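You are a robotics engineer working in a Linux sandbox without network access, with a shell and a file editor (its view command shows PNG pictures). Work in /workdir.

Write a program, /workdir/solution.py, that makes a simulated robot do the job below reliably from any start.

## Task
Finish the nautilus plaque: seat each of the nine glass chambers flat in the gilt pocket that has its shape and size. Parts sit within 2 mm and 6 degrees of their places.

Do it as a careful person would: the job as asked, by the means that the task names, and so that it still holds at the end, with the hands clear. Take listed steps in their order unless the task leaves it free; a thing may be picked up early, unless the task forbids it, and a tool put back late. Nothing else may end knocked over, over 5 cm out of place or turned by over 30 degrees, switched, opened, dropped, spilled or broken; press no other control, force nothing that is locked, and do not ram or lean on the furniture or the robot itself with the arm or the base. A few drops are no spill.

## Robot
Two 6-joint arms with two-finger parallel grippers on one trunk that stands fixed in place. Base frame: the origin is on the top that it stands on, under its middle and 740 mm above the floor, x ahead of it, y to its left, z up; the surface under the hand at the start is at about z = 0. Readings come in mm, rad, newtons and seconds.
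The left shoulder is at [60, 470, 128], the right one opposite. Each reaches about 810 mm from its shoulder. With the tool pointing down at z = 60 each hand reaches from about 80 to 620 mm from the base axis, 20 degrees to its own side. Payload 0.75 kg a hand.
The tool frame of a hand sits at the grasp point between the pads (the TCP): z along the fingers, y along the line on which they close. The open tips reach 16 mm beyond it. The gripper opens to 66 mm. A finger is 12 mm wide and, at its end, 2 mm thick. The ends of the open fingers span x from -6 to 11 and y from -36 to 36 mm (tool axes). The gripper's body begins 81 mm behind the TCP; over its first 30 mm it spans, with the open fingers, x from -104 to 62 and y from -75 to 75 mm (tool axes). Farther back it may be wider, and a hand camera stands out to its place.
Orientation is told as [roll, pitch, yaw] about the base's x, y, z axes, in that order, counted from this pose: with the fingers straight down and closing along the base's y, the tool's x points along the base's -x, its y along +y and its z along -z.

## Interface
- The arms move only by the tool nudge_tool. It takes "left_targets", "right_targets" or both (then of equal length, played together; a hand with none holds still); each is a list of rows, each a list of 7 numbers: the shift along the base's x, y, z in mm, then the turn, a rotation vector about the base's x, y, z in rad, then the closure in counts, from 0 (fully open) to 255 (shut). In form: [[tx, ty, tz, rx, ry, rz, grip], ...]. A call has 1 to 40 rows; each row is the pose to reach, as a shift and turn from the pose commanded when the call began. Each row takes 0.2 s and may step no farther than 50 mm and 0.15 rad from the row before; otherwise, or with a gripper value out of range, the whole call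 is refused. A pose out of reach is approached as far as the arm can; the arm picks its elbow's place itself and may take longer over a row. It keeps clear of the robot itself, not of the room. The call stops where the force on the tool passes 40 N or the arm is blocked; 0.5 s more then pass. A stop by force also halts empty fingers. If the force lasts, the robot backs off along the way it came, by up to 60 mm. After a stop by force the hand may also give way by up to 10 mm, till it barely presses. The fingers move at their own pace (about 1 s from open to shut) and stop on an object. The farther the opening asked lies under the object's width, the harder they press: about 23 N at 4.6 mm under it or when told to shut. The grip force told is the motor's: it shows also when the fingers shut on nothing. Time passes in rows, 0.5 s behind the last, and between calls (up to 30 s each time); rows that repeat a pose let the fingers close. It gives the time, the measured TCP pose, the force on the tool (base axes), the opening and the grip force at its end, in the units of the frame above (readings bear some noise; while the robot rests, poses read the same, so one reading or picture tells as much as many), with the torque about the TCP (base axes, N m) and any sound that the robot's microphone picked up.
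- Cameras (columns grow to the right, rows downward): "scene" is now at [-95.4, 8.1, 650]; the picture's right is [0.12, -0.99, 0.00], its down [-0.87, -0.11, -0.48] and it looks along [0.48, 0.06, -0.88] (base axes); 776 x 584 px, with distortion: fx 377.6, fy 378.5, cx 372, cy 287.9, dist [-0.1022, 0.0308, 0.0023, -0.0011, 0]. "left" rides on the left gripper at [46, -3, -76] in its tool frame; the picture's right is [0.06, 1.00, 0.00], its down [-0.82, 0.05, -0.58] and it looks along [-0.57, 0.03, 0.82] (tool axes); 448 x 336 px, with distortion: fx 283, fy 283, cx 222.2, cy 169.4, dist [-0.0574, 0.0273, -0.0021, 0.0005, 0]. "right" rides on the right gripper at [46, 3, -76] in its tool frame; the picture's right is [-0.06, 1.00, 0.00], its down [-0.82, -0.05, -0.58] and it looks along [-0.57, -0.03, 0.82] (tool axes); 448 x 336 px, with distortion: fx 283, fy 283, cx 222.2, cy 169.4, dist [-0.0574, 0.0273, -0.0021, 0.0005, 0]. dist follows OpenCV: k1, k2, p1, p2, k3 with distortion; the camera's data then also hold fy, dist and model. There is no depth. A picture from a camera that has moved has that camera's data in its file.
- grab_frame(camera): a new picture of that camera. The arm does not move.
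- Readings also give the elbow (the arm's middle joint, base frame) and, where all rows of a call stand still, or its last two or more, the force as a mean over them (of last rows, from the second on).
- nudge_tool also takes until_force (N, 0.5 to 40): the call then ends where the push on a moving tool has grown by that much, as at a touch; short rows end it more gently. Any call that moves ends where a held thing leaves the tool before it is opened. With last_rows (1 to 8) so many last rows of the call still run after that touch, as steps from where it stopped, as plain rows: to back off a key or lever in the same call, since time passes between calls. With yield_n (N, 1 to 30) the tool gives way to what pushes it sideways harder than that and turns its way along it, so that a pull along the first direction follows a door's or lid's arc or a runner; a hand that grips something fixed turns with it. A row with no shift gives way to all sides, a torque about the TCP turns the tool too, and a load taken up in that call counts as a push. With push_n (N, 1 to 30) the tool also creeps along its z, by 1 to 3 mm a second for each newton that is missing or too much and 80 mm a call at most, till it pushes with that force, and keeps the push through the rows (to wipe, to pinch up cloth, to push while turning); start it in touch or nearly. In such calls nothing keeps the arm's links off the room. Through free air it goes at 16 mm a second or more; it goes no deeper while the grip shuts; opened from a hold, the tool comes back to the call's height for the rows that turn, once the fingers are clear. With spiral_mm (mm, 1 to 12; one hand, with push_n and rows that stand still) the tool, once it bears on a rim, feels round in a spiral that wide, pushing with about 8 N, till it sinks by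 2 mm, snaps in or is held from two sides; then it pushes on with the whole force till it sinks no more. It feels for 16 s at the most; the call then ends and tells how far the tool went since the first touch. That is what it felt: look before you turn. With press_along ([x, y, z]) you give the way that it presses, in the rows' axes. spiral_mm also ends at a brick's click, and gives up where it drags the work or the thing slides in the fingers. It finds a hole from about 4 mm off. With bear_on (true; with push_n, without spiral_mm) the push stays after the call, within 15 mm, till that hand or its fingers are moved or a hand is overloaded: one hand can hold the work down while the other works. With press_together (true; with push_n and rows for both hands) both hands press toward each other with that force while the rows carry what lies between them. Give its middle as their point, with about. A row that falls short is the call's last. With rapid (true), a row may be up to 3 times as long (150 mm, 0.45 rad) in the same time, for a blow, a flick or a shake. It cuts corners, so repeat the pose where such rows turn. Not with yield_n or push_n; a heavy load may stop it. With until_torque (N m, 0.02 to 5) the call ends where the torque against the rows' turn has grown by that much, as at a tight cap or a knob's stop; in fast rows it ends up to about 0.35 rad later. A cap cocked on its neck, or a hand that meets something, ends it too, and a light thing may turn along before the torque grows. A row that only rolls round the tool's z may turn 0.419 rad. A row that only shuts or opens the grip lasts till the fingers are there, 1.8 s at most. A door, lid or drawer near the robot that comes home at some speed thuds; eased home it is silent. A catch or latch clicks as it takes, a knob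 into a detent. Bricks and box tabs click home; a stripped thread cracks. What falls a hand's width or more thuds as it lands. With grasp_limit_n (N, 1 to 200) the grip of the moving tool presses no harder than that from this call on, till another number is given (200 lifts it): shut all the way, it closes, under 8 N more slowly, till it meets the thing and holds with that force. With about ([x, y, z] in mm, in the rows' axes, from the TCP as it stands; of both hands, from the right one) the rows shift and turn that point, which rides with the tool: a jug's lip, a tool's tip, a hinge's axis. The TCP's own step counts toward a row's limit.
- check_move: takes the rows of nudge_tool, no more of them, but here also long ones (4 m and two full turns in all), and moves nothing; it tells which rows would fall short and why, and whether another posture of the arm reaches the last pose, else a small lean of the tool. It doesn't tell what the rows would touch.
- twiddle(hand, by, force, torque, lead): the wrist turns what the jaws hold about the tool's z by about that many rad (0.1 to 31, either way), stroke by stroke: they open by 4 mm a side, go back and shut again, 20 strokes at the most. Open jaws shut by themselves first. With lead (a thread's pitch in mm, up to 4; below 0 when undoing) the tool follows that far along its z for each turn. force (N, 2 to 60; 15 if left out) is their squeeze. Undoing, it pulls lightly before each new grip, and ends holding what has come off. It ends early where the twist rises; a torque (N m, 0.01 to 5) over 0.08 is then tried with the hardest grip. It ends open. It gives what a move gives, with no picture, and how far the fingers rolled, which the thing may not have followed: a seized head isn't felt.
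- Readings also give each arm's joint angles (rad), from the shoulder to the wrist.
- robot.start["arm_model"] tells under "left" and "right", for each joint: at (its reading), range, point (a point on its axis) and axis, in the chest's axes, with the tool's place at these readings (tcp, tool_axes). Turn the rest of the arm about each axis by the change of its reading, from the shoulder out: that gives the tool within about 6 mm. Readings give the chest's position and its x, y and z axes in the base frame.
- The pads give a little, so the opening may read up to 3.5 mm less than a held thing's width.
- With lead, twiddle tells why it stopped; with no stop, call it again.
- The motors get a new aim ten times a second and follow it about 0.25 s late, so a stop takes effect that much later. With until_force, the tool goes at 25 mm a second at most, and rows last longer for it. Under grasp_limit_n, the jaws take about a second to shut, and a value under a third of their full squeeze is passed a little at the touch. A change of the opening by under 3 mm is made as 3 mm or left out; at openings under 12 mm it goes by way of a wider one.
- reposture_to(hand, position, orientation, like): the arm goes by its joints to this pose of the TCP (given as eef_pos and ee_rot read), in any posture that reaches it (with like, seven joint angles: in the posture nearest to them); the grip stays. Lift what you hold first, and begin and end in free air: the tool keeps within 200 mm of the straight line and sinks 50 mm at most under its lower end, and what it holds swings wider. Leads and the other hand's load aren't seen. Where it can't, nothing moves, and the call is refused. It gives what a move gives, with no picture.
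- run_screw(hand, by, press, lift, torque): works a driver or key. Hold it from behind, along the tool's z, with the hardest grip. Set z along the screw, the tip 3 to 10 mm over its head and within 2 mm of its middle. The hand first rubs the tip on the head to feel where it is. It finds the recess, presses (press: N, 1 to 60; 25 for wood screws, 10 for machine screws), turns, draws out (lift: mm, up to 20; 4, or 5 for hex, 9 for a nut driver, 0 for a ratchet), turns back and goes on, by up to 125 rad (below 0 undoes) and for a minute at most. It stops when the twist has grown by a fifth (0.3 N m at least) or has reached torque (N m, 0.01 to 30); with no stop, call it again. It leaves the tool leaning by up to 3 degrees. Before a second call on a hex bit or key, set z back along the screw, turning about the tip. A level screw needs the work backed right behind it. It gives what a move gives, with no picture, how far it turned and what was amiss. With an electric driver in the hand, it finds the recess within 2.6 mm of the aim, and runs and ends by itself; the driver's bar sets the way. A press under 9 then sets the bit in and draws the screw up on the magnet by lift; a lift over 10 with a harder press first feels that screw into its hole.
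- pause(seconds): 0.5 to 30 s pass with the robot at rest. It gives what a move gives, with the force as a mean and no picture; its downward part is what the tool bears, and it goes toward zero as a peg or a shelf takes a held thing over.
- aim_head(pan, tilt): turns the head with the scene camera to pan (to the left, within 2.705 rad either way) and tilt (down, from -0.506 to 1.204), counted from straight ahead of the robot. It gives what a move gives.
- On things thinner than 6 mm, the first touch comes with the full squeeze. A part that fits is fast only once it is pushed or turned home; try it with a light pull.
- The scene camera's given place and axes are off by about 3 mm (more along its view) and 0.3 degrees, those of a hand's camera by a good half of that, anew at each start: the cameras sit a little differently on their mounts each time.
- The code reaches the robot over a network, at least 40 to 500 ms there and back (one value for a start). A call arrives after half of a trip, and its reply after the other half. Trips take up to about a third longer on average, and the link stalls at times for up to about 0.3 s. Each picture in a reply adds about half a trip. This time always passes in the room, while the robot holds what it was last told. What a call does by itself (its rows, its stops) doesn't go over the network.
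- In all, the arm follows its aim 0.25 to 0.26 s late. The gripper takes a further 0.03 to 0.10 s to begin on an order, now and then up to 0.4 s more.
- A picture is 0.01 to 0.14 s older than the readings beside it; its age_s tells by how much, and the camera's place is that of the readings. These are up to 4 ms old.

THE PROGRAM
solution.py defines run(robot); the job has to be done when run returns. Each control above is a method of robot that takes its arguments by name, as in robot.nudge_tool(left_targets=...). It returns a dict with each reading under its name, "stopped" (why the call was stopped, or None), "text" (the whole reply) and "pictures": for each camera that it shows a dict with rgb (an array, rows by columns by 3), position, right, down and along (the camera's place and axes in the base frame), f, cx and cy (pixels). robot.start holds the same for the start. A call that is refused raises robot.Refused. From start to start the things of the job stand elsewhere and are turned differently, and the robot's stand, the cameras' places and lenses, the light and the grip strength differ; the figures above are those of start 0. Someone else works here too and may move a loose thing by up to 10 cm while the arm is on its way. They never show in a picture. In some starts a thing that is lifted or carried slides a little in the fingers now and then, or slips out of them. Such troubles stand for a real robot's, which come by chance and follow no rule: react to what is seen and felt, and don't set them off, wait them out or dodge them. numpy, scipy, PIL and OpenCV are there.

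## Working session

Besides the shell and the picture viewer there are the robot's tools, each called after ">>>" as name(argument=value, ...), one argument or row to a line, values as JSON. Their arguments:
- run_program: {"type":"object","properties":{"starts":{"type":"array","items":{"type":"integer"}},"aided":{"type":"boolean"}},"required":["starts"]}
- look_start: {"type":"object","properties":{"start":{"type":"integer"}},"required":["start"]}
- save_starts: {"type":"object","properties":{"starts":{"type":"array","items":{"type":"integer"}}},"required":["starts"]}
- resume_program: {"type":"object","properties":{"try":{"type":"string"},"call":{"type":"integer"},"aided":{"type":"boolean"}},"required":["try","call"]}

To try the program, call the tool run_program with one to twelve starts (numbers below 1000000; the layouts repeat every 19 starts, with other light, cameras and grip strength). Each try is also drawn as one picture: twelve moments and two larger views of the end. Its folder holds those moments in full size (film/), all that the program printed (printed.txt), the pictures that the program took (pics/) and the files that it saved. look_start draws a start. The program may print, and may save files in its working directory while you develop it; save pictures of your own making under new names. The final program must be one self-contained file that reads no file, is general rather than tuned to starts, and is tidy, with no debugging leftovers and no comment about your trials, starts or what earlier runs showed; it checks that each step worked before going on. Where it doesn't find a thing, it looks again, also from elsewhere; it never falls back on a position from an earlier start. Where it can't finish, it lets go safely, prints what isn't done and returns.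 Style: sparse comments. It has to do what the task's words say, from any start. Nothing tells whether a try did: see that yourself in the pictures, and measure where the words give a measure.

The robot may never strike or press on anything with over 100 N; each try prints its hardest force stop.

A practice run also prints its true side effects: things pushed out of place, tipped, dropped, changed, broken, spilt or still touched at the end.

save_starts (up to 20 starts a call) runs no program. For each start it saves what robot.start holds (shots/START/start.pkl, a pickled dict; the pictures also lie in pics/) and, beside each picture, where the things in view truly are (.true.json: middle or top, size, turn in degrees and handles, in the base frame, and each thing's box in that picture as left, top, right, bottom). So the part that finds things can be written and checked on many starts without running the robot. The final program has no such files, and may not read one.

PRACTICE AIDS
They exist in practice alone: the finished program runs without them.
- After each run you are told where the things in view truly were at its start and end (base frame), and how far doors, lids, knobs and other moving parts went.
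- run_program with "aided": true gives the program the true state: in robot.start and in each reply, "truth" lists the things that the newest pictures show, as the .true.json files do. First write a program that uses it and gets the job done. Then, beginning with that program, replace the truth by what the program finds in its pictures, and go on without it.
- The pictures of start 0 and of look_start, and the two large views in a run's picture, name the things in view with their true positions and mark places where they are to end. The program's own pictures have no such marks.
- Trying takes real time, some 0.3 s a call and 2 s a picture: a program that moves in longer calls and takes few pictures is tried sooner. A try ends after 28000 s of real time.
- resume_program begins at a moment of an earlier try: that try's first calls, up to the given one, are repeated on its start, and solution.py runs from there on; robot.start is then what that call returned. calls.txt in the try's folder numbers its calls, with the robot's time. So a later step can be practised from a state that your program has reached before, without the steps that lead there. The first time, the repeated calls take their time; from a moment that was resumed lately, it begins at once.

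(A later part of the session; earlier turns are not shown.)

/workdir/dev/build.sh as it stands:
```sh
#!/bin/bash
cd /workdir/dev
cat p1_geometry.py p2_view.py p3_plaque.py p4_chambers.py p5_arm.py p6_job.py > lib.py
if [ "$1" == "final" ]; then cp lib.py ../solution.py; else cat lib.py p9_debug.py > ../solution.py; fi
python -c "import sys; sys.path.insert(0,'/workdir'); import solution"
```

View /workdir/dev/m1.png

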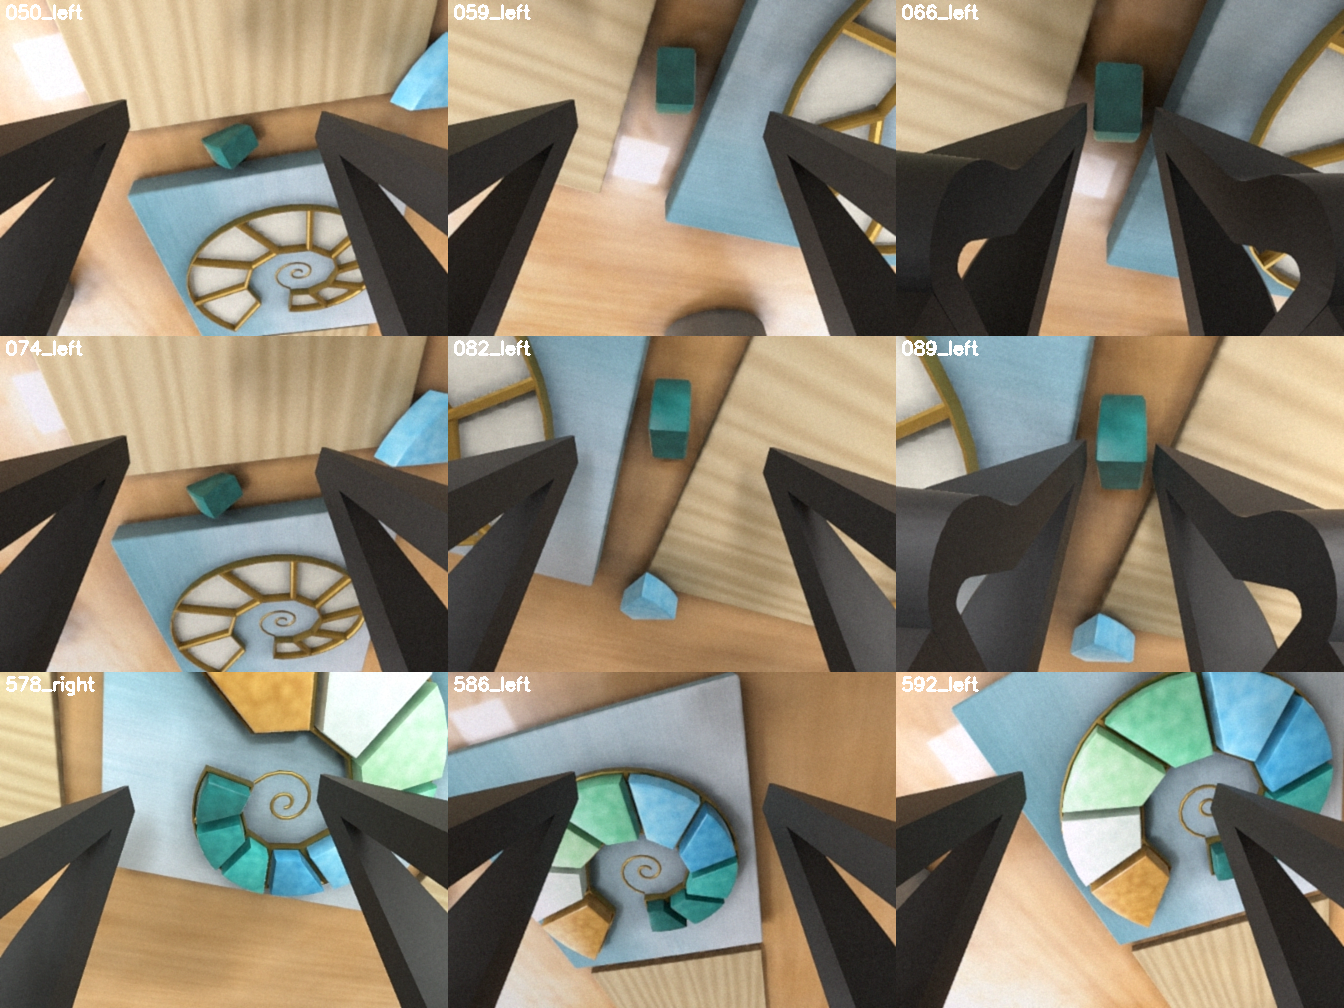

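```bash
cd /workdir/dev; cp ../solution.py final_v1.py; ./build.sh; echo ok
```

```text
ok
```

>>> run_program(
  starts=[115,134,153],
  aided=true,
)

```text
start 115: the program ran to its end; ended at 1069 s after 516 calls; force stops 0; side effects: none; picture: runs/027_start115/film.png
truly, at the start (base frame, mm): teal glass chamber middle [229.0, 117.0, 6.0], turned -166.0 degrees; teal glass chamber middle [199.0, -161.0, 16.0], turned 115.0 degrees; teal glass chamber middle [213.0, 321.0, 16.0], turned 17.0 degrees; blue glass chamber middle [295.0, -223.0, 16.0], turned 176.0 degrees; blue glass chamber middle [346.0, 140.0, 14.0], turned -11.0 degrees; green glass chamber middle [325.0, -330.0, 16.0], turned -56.0 degrees; green glass chamber middle [266.0, 198.0, 16.0], turned 161.0 degrees; white glass chamber middle [197.0, -340.0, 16.0], turned -60.0 degrees; brown glass chamber middle [320.0, 289.0, 16.0], turned -101.0 degrees; nautilus plaque middle [248.0, -5.0, 13.0], turned -90.0 degrees; left glass chamber board middle [252.0, 249.0, 4.0], turned -92.0 degrees; right glass chamber board middle [248.0, -255.0, 4.0], turned -90.0 degrees
truly, at the end (base frame, mm): teal glass chamber middle [268.0, -42.0, 28.0], turned -91.0 degrees; teal glass chamber middle [292.0, -37.0, 28.0], turned -90.0 degrees; teal glass chamber middle [306.0, -14.0, 28.0], turned -91.0 degrees; blue glass chamber middle [307.0, 20.0, 28.0], turned -90.0 degrees; blue glass chamber middle [291.0, 43.0, 28.0], turned -90.0 degrees; green glass chamber middle [249.0, 51.0, 28.0], turned -90.0 degrees; green glass chamber middle [215.0, 41.0, 28.0], turned -90.0 degrees; white glass chamber middle [199.0, 4.0, 28.0], turned -90.0 degrees; brown glass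 chamber middle [199.0, -46.0, 28.0], turned -90.0 degrees; right glass chamber board middle [248.0, -255.0, 4.0], turned -90.0 degrees; left glass chamber board middle [252.0, 249.0, 4.0], turned -92.0 degrees
chamber 1: the fingers did not get round it
chamber 1: the fingers did not get round it
all nine chambers are seated
calls 516 pics 127 sim 1068 real 736

start 134: the program ran to its end; ended at 1171 s after 551 calls; force stops 0; side effects: none; picture: runs/027_start134/film.png
truly, at the start (base frame, mm): teal glass chamber middle [229.0, 117.0, 6.0], turned -166.0 degrees; teal glass chamber middle [199.0, -161.0, 16.0], turned 115.0 degrees; teal glass chamber middle [213.0, 321.0, 16.0], turned 17.0 degrees; blue glass chamber middle [295.0, -223.0, 16.0], turned 176.0 degrees; blue glass chamber middle [346.0, 140.0, 14.0], turned -11.0 degrees; green glass chamber middle [325.0, -330.0, 16.0], turned -56.0 degrees; green glass chamber middle [266.0, 198.0, 16.0], turned 161.0 degrees; white glass chamber middle [197.0, -340.0, 16.0], turned -60.0 degrees; brown glass chamber middle [320.0, 289.0, 16.0], turned -101.0 degrees; right glass chamber board middle [248.0, -255.0, 4.0], turned -90.0 degrees; left glass chamber board middle [252.0, 249.0, 4.0], turned -92.0 degrees
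truly, at the end (base frame, mm): teal glass chamber middle [267.0, -42.0, 28.0], turned -91.0 degrees; teal glass chamber middle [292.0, -38.0, 28.0], turned -90.0 degrees; teal glass chamber middle [305.0, -14.0, 28.0], turned -90.0 degrees; blue glass chamber middle [306.0, 20.0, 28.0], turned -90.0 degrees; blue glass chamber middle [291.0, 43.0, 28.0], turned -89.0 degrees; green glass chamber middle [248.0, 50.0, 28.0], turned -90.0 degrees; green glass chamber middle [215.0, 41.0, 28.0], turned -90.0 degrees; white glass chamber middle [198.0, 3.0, 28.0], turned -90.0 degrees; brown glass chamber middle [199.0, -45.0, 28.0], turned -90.0 degrees; right glass chamber board middle [248.0, -255.0, 4.0], turned -90.0 degrees; left glass chamber board middle [252.0, 249.0, 4.0], turned -92.0 degrees
chamber 1: the fingers did not get round it
all nine chambers are seated
calls 551 pics 133 sim 1171 real 818

start 153: the program ran to its end; ended at 1099 s after 517 calls; force stops 0; side effects: none; picture: runs/027_start153/film.png
truly, at the start (base frame, mm): teal glass chamber middle [229.0, 117.0, 6.0], turned -166.0 degrees; teal glass chamber middle [199.0, -161.0, 16.0], turned 115.0 degrees; teal glass chamber middle [213.0, 321.0, 16.0], turned 17.0 degrees; blue glass chamber middle [295.0, -223.0, 16.0], turned 176.0 degrees; blue glass chamber middle [346.0, 140.0, 14.0], turned -11.0 degrees; green glass chamber middle [325.0, -330.0, 16.0], turned -56.0 degrees; green glass chamber middle [266.0, 198.0, 16.0], turned 161.0 degrees; white glass chamber middle [197.0, -340.0, 16.0], turned -60.0 degrees; brown glass chamber middle [320.0, 289.0, 16.0], turned -101.0 degrees; left glass chamber board middle [252.0, 249.0, 4.0], turned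 -92.0 degrees; right glass chamber board middle [248.0, -255.0, 4.0], turned -90.0 degrees
truly, at the end (base frame, mm): teal glass chamber middle [268.0, -42.0, 28.0], turned -90.0 degrees; teal glass chamber middle [292.0, -38.0, 28.0], turned -89.0 degrees; teal glass chamber middle [306.0, -14.0, 28.0], turned -90.0 degrees; blue glass chamber middle [307.0, 21.0, 28.0], turned -90.0 degrees; blue glass chamber middle [291.0, 43.0, 28.0], turned -90.0 degrees; green glass chamber middle [248.0, 51.0, 28.0], turned -90.0 degrees; green glass chamber middle [215.0, 41.0, 28.0], turned -90.0 degrees; white glass chamber middle [199.0, 3.0, 28.0], turned -90.0 degrees; brown glass chamber middle [199.0, -45.0, 28.0], turned -90.0 degrees; left glass chamber board middle [252.0, 249.0, 4.0], turned -92.0 degrees; right glass chamber board middle [248.0, -255.0, 4.0], turned -90.0 degrees
chamber 7: it slipped out of the fingers
all nine chambers are seated
calls 517 pics 126 sim 1099 real 772
```

```bash
cd /workdir/dev; ./build.sh final; cmp ../solution.py final_v1.py && echo "final restored"; for s in 115 134; do echo "== $s"; sed -n '1,/done with 0/p' ../runs/027_start$s/trace.txt | grep -v -E "plaque pic|survey|  check| cal " | sed -n '/identify/,$p' | grep -v -E "line True (40|30|20|15) " | cut -c1-210 | sed -n '1,/PICK $/p' | head -48; done
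```

```text
final restored
== 115
[39 109s]  identify pics [9, 10] [0, 1, 2, 3] [0.82] (0, array([234.45, 119.56,  12.28]), 88.5, 'low', 0.1)
[40 109s]  grip left 0 [ 0.61 -0.79  0.  ] [-0.79 -0.61  0.  ] 16.0 5
[43 120s]   recheck pic 11 [0.86] [ 0.56 -0.6   0.24  0.86 -0.89  1.  ] tip [21.61 20.01 -2.23] T [229, 117, 6] -166.0 90
[45 125s]    line True 8 0.25 [-0.81  0.84 -1.63  0.13  0.03  0.09] [-0.1, 3.1, 1.9]
[46 126s]    line True 5 0.7 [ 0.99 -0.45  0.76  0.12 -0.1  -0.08] [-2.9, 7.1, -0.8]
[47 128s]    line True 5 0.7 [-0.01  1.45 -2.53  0.08 -0.1  -0.1 ] [2.9, -5.9, 0.9]
[48 129s]    line True 5 0.7 [ 0.89 -0.46  1.06  0.18 -0.06 -0.08] [-2.5, 6.0, -0.9]
[48 129s]    settled [ 0.89 -0.46  1.06  0.18 -0.06 -0.08]
[49 132s]    line True 5 0.0 [-0.5  -0.05  2.07 -0.2   0.05 -0.08] [-0.6, 0.3, 13.0]
[50 132s]   recheck pic 12 [0.82] [ 0.02  0.15 -0.5   0.72 -1.58  0.25] tip [-2.06  3.79  0.15] T [229, 117, 6] -166.0 90
[51 134s]    line True 5 0.5 [-0.46 -0.25  2.97 -0.43  0.39  0.29] [-1.0, 4.7, 13.2]
[52 134s]   recheck pic 13 [0.86] [-0.01 -0.01  0.05  0.5  -0.14 -0.45] tip [-1.85  3.9   0.24] T [229, 117, 6] -166.0 90
[53 136s]    line True 5 0.5 [-0.32 -0.26  3.04 -0.32 -0.08  0.26] [-5.8, 13.2, 9.6]
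[54 136s]   recheck pic 14 [0.85] [-0.16  0.07 -0.47  0.43 -0.29 -0.34] tip [-1.09  3.92  0.37] T [229, 117, 6] -166.0 90
[54 136s] pick TROUBLE the fingers did not get round it
[55 139s]    line True 10 0.25 [-0.48 -0.73 -2.94  0.02 -0.24  0.14] [0.8, -2.0, -6.0]
[62 151s]  identify pics [15, 16] [0, 1, 2, 3] [0.83] (0, array([234.52, 119.77,  12.31]), 88.3, 'low', -0.1)
[63 151s]  grip left 0 [-0.61  0.79  0.  ] [-0.79 -0.61  0.  ] 16.0 8
[66 158s]   recheck pic 17 [0.81] [-0.24  0.2  -0.4   0.56  0.81  0.17] tip [19.94 20.43 -0.82] T [229, 117, 6] -166.0 90
[68 162s]    line True 8 0.25 [-0.63  2.14 -2.55  0.35  0.11 -0.34] [-0.7, 1.9, 2.6]
[69 164s]    line True 5 0.7 [ 0.1  -0.56 -0.95 -0.14  0.15 -0.11] [-2.6, 5.4, -1.6]
[69 164s]    settled [ 0.1  -0.56 -0.95 -0.14  0.15 -0.11]
[70 166s]    line True 5 0.0 [ 0.03  0.08  2.15 -0.16 -0.    0.18] [0.1, 1.3, 13.0]
[71 166s]   recheck pic 18 [0.68] [ 0.23 -0.57 -0.66 -0.81  0.11 -1.97] tip [-1.79  3.43 -0.44] T [229, 117, 6] -166.0 90
[72 168s]    line True 5 0.5 [ 0.47  0.67  2.13  0.1   0.09 -0.06] [-0.5, 1.0, 12.4]
[73 168s]   recheck pic 19 [0.72] [-0.05  0.16 -0.57 -0.09  0.82  0.04] tip [-1.51  2.83 -0.34] T [229, 117, 6] -166.0 90
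[74 170s]    line True 5 0.5 [ 0.43  0.56  2.42 -0.12 -0.26 -0.07] [-3.4, 7.3, 9.7]
[75 170s]   recheck pic 20 [0.71] [ 0.15 -0.09 -0.18 -0.31 -0.31 -0.62] tip [-1.64  2.92 -0.42] T [229, 117, 6] -166.0 90
[75 170s] pick TROUBLE the fingers did not get round it
[76 173s]    line True 10 0.25 [ 0.71 -0.43 -2.88  0.12  0.08  0.23] [1.0, -0.5, -5.9]
[83 189s]  identify pics [21, 22] [0, 1, 2, 3] [0.82] (0, array([234.67, 119.82,  12.22]), 88.4, 'low', -0.1)
[84 189s]  grip left 0 [ 0.43 -0.9   0.  ] [-0.9  -0.43  0.  ] 16.0 8
[88 203s]   recheck pic 23 [0.74] [ 0.06 -0.89 -1.18  0.42 -0.22  1.3 ] tip [25.24 15.37 -1.44] T [229, 117, 6] -166.0 90
[90 207s]    line True 8 0.25 [-1.06  0.27 -1.27 -0.02  0.02 -0.26] [0.2, 0.3, 3.9]
[91 208s]    line True 5 0.7 [ 0.55 -1.12  0.23 -0.26 -0.09 -0.15] [-3.5, 6.6, -0.4]
[92 210s]    line True 5 0.7 [ 0.04  0.07 -0.77 -0.    0.05  0.09] [0.3, -1.2, 2.2]
[92 210s]    settled [ 0.04  0.07 -0.77 -0.    0.05  0.09]
[93 212s]    line True 5 0.0 [ 0.22  0.98  1.72 -0.03  0.17  0.08] [2.2, -0.3, 12.8]
[94 212s]   recheck pic 24 [0.87] [-0.01  0.14  0.46  0.27  0.08 -0.09] tip [-2.66  2.15 -0.72] T [229, 117, 6] -166.0 90
[95 214s]    line True 5 0.5 [ 0.21  1.    1.26 -0.25  0.07  0.24] [-4.3, 9.6, 4.0]
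[96 214s]   recheck pic 25 [0.86] [0.12 0.07 0.14 0.3  0.06 0.22] tip [-2.82  2.14 -0.81] T [229, 117, 6] -166.0 90
[97 216s]   shut 15.0
[98 218s]    line True 12 0.25 [-0.56  0.13 -1.09  0.24  0.13 -0.01] [1.0, -0.9, -7.6]
[99 218s]   in_hand pic 26 [0.79, 0.77, 0.76] at [ 3.22  0.18 -2.85] pitch 1.1 vs seat [-29.72 159.97  12.82  38.11  92.39 -78.65] 14.8 T [228, 117, 35] -165.0 90
[99 218s] PICK 
== 134
[39 104s]  identify pics [9, 10] [0, 1, 2, 3] [0.74] (0, array([230.77, 117.82,  12.33]), 88.6, 'low', 0.1)
[40 104s]  grip left 0 [ 0.61 -0.79  0.  ] [-0.79 -0.61  0.  ] 16.0 8
[43 116s]   recheck pic 11 [0.83] [ 0.81 -0.52  0.4   0.71 -0.67  0.87] tip [20.26 21.02 -2.12] T [229, 117, 6] -166.0 90
[45 121s]    line True 8 0.25 [-1.36  1.22 -0.72  0.23  0.27  0.07] [0.1, -0.1, 4.0]
[46 123s]    line True 5 0.7 [ 0.76 -0.46 -0.03  0.03 -0.1   0.12] [-3.4, 6.5, 1.0]
[46 123s]    settled [ 0.76 -0.46 -0.03  0.03 -0.1   0.12]
[47 125s]    line True 5 0.0 [-0.58  0.46  2.86 -0.24 -0.28 -0.37] [0.1, 0.3, 13.1]
[48 125s]   recheck pic 12 [0.77] [-0.26  0.1  -0.35  0.13 -0.97 -0.2 ] tip [-1.32  3.82 -0.25] T [229, 117, 6] -166.0 90
[49 127s]    line True 5 0.5 [-0.18  0.29  3.23 -0.21 -0.16 -0.27] [-0.9, 0.6, 12.9]
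[50 127s]   recheck pic 13 [0.77] [-0.16 -0.01 -0.55  0.29 -0.91  0.03] tip [-0.69  3.9  -0.15] T [229, 117, 6] -166.0 90
[51 130s]    line True 5 0.5 [-0.01  0.2   3.99 -0.19 -0.05  0.29] [-1.3, 6.0, 17.4]
[52 130s]   recheck pic 14 [0.75] [-0.17  0.11 -0.5   0.15 -0.4   0.59] tip [-0.06  4.16  0.02] T [229, 117, 6] -166.0 90
[52 130s] pick TROUBLE the fingers did not get round it
[53 133s]    line True 10 0.25 [-0.68 -0.23 -2.88  0.29 -0.21  0.  ] [0.8, -2.6, -6.2]
[60 146s]  identify pics [15, 16] [0, 1, 2, 3] [0.61] (0, array([230.7 , 117.92,  11.36]), 89.4, 'low', -0.7)
[61 146s]  grip left 0 [-0.44  0.9   0.  ] [-0.9  -0.44  0.  ] 16.0 8
[64 153s]   recheck pic 17 [0.8] [ 0.15 -0.35  0.26  0.94 -0.59  1.24] tip [23.29 14.48 -1.67] T [229, 117, 6] -166.0 90
[66 157s]    line True 8 0.25 [-1.26  0.76 -2.25  0.13  0.18 -0.01] [-1.5, 1.9, 3.6]
[67 159s]    line True 5 0.7 [-0.67  0.36 -1.26  0.23  0.07  0.24] [0.7, -1.7, -5.3]
[67 159s]    settled [-0.67  0.36 -1.26  0.23  0.07  0.24]
[68 161s]    line True 5 0.0 [ 0.9   0.35  1.05 -0.17 -0.08 -0.25] [3.3, -1.7, 11.4]
[69 161s]   recheck pic 18 [0.76] [-0.14  0.14  0.31  0.06  0.17  0.68] tip [-2.66  1.29  0.03] T [229, 117, 6] -166.0 90
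[70 163s]   shut 14.8
[71 165s]    line True 12 0.25 [ 0.36 -0.17  0.02 -0.27 -0.06 -0.03] [0.2, -1.5, -6.2]
[72 165s]   in_hand pic 19 [0.81, 0.83, 0.82] at [-2.1   0.1  -3.09] pitch 0.3 vs seat [-29.32 159.59  14.35  39.74  92.81 -81.35] 14.8 T [229, 116, 36] -166.0 90
[72 165s] PICK 
```

>>> run_program(
  starts=[172,500,777,9001,31415],
  aided=false,
)

```text
start 172: the program ran to its end; ended at 832 s after 454 calls; force stops 0; side effects: none; picture: runs/028_start172/film.png
truly, at the start (base frame, mm): teal glass chamber middle [229.0, 117.0, 6.0], turned -166.0 degrees; teal glass chamber middle [199.0, -161.0, 16.0], turned 115.0 degrees; teal glass chamber middle [213.0, 321.0, 16.0], turned 17.0 degrees; blue glass chamber middle [295.0, -223.0, 16.0], turned 176.0 degrees; blue glass chamber middle [346.0, 140.0, 14.0], turned -11.0 degrees; green glass chamber middle [325.0, -330.0, 16.0], turned -56.0 degrees; green glass chamber middle [266.0, 198.0, 16.0], turned 161.0 degrees; white glass chamber middle [197.0, -340.0, 16.0], turned -60.0 degrees; brown glass chamber middle [320.0, 289.0, 16.0], turned -101.0 degrees; right glass chamber board middle [248.0, -255.0, 4.0], turned -90.0 degrees; left glass chamber board middle [252.0, 249.0, 4.0], turned -92.0 degrees
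truly, at the end (base frame, mm): teal glass chamber middle [267.0, -42.0, 28.0], turned -91.0 degrees; teal glass chamber middle [292.0, -37.0, 28.0], turned -90.0 degrees; teal glass chamber middle [306.0, -14.0, 28.0], turned -91.0 degrees; blue glass chamber middle [307.0, 20.0, 28.0], turned -90.0 degrees; blue glass chamber middle [291.0, 43.0, 28.0], turned -90.0 degrees; green glass chamber middle [249.0, 50.0, 28.0], turned -90.0 degrees; green glass chamber middle [215.0, 41.0, 28.0], turned -90.0 degrees; white glass chamber middle [199.0, 3.0, 28.0], turned -90.0 degrees; brown glass chamber middle [200.0, -45.0, 28.0], turned -90.0 degrees; right glass chamber board middle [248.0, -255.0, 4.0], turned -90.0 degrees; left glass chamber board middle [252.0, 249.0, 4.0], turned -92.0 degrees
all nine chambers are seated

start 500: the program ran to its end; ended at 1041 s after 506 calls; force stops 0; side effects: none; picture: runs/028_start500/film.png
truly, at the start (base frame, mm): teal glass chamber middle [267.0, 227.0, 16.0], turned -9.0 degrees; teal glass chamber middle [315.0, -260.0, 16.0], turned 146.0 degrees; teal glass chamber middle [171.0, 89.0, 16.0], turned 28.0 degrees; blue glass chamber middle [337.0, -195.0, 16.0], turned -168.0 degrees; blue glass chamber middle [163.0, 193.0, 16.0], turned 57.0 degrees; green glass chamber middle [322.0, -365.0, 16.0], turned -93.0 degrees; green glass chamber middle [292.0, 102.0, 16.0], turned -93.0 degrees; white glass chamber middle [152.0, -335.0, 15.0], turned -175.0 degrees; brown glass chamber middle [319.0, 316.0, 14.0], turned 30.0 degrees; right glass chamber board middle [248.0, -305.0, 4.0], turned -90.0 degrees; left glass chamber board middle [248.0, 195.0, 4.0], turned -90.0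 degrees
truly, at the end (base frame, mm): teal glass chamber middle [267.0, -92.0, 28.0], turned -90.0 degrees; teal glass chamber middle [292.0, -88.0, 28.0], turned -90.0 degrees; teal glass chamber middle [305.0, -65.0, 28.0], turned -90.0 degrees; blue glass chamber middle [306.0, -31.0, 28.0], turned -90.0 degrees; blue glass chamber middle [291.0, -7.0, 28.0], turned -90.0 degrees; green glass chamber middle [248.0, 1.0, 28.0], turned -90.0 degrees; green glass chamber middle [216.0, -9.0, 28.0], turned -90.0 degrees; white glass chamber middle [199.0, -47.0, 28.0], turned -90.0 degrees; brown glass chamber middle [200.0, -95.0, 28.0], turned -90.0 degrees; right glass chamber board middle [248.0, -305.0, 4.0], turned -90.0 degrees; left glass chamber board middle [248.0, 195.0, 4.0], turned -90.0 degrees
all nine chambers are seated

start 777: the program ran to its end; ended at 1134 s after 571 calls; force stops 0; side effects: none; picture: runs/028_start777/film.png
truly, at the start (base frame, mm): teal glass chamber middle [303.0, 286.0, 16.0], turned 29.0 degrees; teal glass chamber middle [359.0, -290.0, 8.0], turned 19.0 degrees; teal glass chamber middle [162.0, 219.0, 16.0], turned 128.0 degrees; blue glass chamber middle [296.0, -368.0, 16.0], turned -47.0 degrees; blue glass chamber middle [204.0, 148.0, 16.0], turned -133.0 degrees; green glass chamber middle [205.0, -260.0, 16.0], turned 149.0 degrees; green glass chamber middle [313.0, 147.0, 16.0], turned 54.0 degrees; white glass chamber middle [170.0, -377.0, 16.0], turned 153.0 degrees; brown glass chamber middle [337.0, 367.0, 14.0], turned 6.0 degrees; right glass chamber board middle [256.0, -263.0, 4.0], turned -92.0 degrees; left glass chamber board middle [248.0, 245.0, 4.0], turned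 -90.0 degrees
truly, at the end (base frame, mm): teal glass chamber middle [267.0, -42.0, 28.0], turned -90.0 degrees; teal glass chamber middle [292.0, -37.0, 28.0], turned -89.0 degrees; teal glass chamber middle [306.0, -15.0, 28.0], turned -90.0 degrees; blue glass chamber middle [307.0, 21.0, 28.0], turned -90.0 degrees; blue glass chamber middle [291.0, 43.0, 28.0], turned -90.0 degrees; green glass chamber middle [249.0, 51.0, 28.0], turned -90.0 degrees; green glass chamber middle [216.0, 41.0, 28.0], turned -90.0 degrees; white glass chamber middle [199.0, 3.0, 28.0], turned -90.0 degrees; brown glass chamber middle [199.0, -45.0, 28.0], turned -90.0 degrees; right glass chamber board middle [256.0, -263.0, 4.0], turned -92.0 degrees; left glass chamber board middle [248.0, 245.0, 4.0], turned -90.0 degrees
chamber 1: it is no longer where it was
chamber 8: the fingers did not get round it
chamber 8: it slipped out of the fingers
all nine chambers are seated

start 9001: the program ran to its end; ended at 864 s after 473 calls; force stops 0; side effects: none; picture: runs/028_start9001/film.png
truly, at the start (base frame, mm): teal glass chamber middle [212.0, 175.0, 16.0], turned 14.0 degrees; teal glass chamber middle [330.0, -174.0, 16.0], turned -168.0 degrees; teal glass chamber middle [220.0, 257.0, 16.0], turned 163.0 degrees; blue glass chamber middle [192.0, -286.0, 16.0], turned 148.0 degrees; blue glass chamber middle [165.0, 345.0, 16.0], turned 39.0 degrees; green glass chamber middle [310.0, -284.0, 16.0], turned 166.0 degrees; green glass chamber middle [335.0, 177.0, 16.0], turned 71.0 degrees; white glass chamber middle [201.0, -380.0, 14.0], turned -79.0 degrees; brown glass chamber middle [344.0, 347.0, 15.0], turned 18.0 degrees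; left glass chamber board middle [248.0, 245.0, 4.0], turned -90.0 degrees; right glass chamber board middle [248.0, -255.0, 4.0], turned -90.0 degrees
truly, at the end (base frame, mm): teal glass chamber middle [267.0, -42.0, 28.0], turned -91.0 degrees; teal glass chamber middle [292.0, -37.0, 28.0], turned -90.0 degrees; teal glass chamber middle [306.0, -14.0, 28.0], turned -91.0 degrees; blue glass chamber middle [307.0, 20.0, 28.0], turned -90.0 degrees; blue glass chamber middle [291.0, 42.0, 28.0], turned -90.0 degrees; green glass chamber middle [248.0, 50.0, 28.0], turned -91.0 degrees; green glass chamber middle [216.0, 41.0, 28.0], turned -90.0 degrees; white glass chamber middle [198.0, 3.0, 28.0], turned -90.0 degrees; brown glass chamber middle [199.0, -45.0, 28.0], turned -90.0 degrees; left glass chamber board middle [248.0, 245.0, 4.0], turned -90.0 degrees; right glass chamber board middle [248.0, -255.0, 4.0], turned -90.0 degrees
chamber 4: it is no longer where it was
all nine chambers are seated

start 31415: the program ran to its end; ended at 1112 s after 511 calls; force stops 0; side effects: none; picture: runs/028_start31415/film.png
truly, at the start (base frame, mm): teal glass chamber middle [246.0, 177.0, 16.0], turned -37.0 degrees; teal glass chamber middle [160.0, -240.0, 16.0], turned 64.0 degrees; teal glass chamber middle [168.0, 369.0, 13.0], turned -171.0 degrees; blue glass chamber middle [168.0, -155.0, 16.0], turned 63.0 degrees; blue glass chamber middle [312.0, 238.0, 16.0], turned -47.0 degrees; green glass chamber middle [268.0, -176.0, 16.0], turned 172.0 degrees; green glass chamber middle [323.0, 159.0, 16.0], turned 6.0 degrees; white glass chamber middle [248.0, -331.0, 16.0], turned -38.0 degrees; brown glass chamber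 middle [314.0, 322.0, 16.0], turned 167.0 degrees; right glass chamber board middle [248.0, -255.0, 4.0], turned -90.0 degrees; left glass chamber board middle [248.0, 245.0, 4.0], turned -90.0 degrees
truly, at the end (base frame, mm): teal glass chamber middle [268.0, -42.0, 28.0], turned -90.0 degrees; teal glass chamber middle [292.0, -37.0, 28.0], turned -89.0 degrees; teal glass chamber middle [306.0, -14.0, 28.0], turned -90.0 degrees; blue glass chamber middle [306.0, 19.0, 28.0], turned -90.0 degrees; blue glass chamber middle [291.0, 42.0, 28.0], turned -90.0 degrees; green glass chamber middle [248.0, 50.0, 28.0], turned -90.0 degrees; green glass chamber middle [216.0, 41.0, 28.0], turned -90.0 degrees; white glass chamber middle [199.0, 3.0, 28.0], turned -90.0 degrees; brown glass chamber middle [199.0, -45.0, 28.0], turned -90.0 degrees; right glass chamber board middle [248.0, -255.0, 4.0], turned -90.0 degrees; left glass chamber board middle [248.0, 245.0, 4.0], turned -90.0 degrees
chamber 3: the fingers did not get round it
all nine chambers are seated
```

```bash
cd /workdir; for d in runs/024_* runs/025_* runs/026_* runs/028_*; do cmp -s solution.py $d/solution.py || echo "differs: $d"; done; ls -d runs/024_* runs/025_* runs/026_* runs/028_* | wc -l; for m in "slipped" "did not get round" "no longer" "all nine"; do echo "$m: $(cat runs/02[4568]_*/printed.txt | grep -c "$m") times in $(grep -l "$m" runs/02[4568]_*/printed.txt | wc -l) tries"; done; cat runs/02[4568]_*/printed.txt | grep -v -E "slipped|did not get round|no longer|all nine"
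```

```text
24
slipped: 4 times in 3 tries
did not get round: 7 times in 5 tries
no longer: 4 times in 4 tries
all nine: 24 times in 24 tries
```

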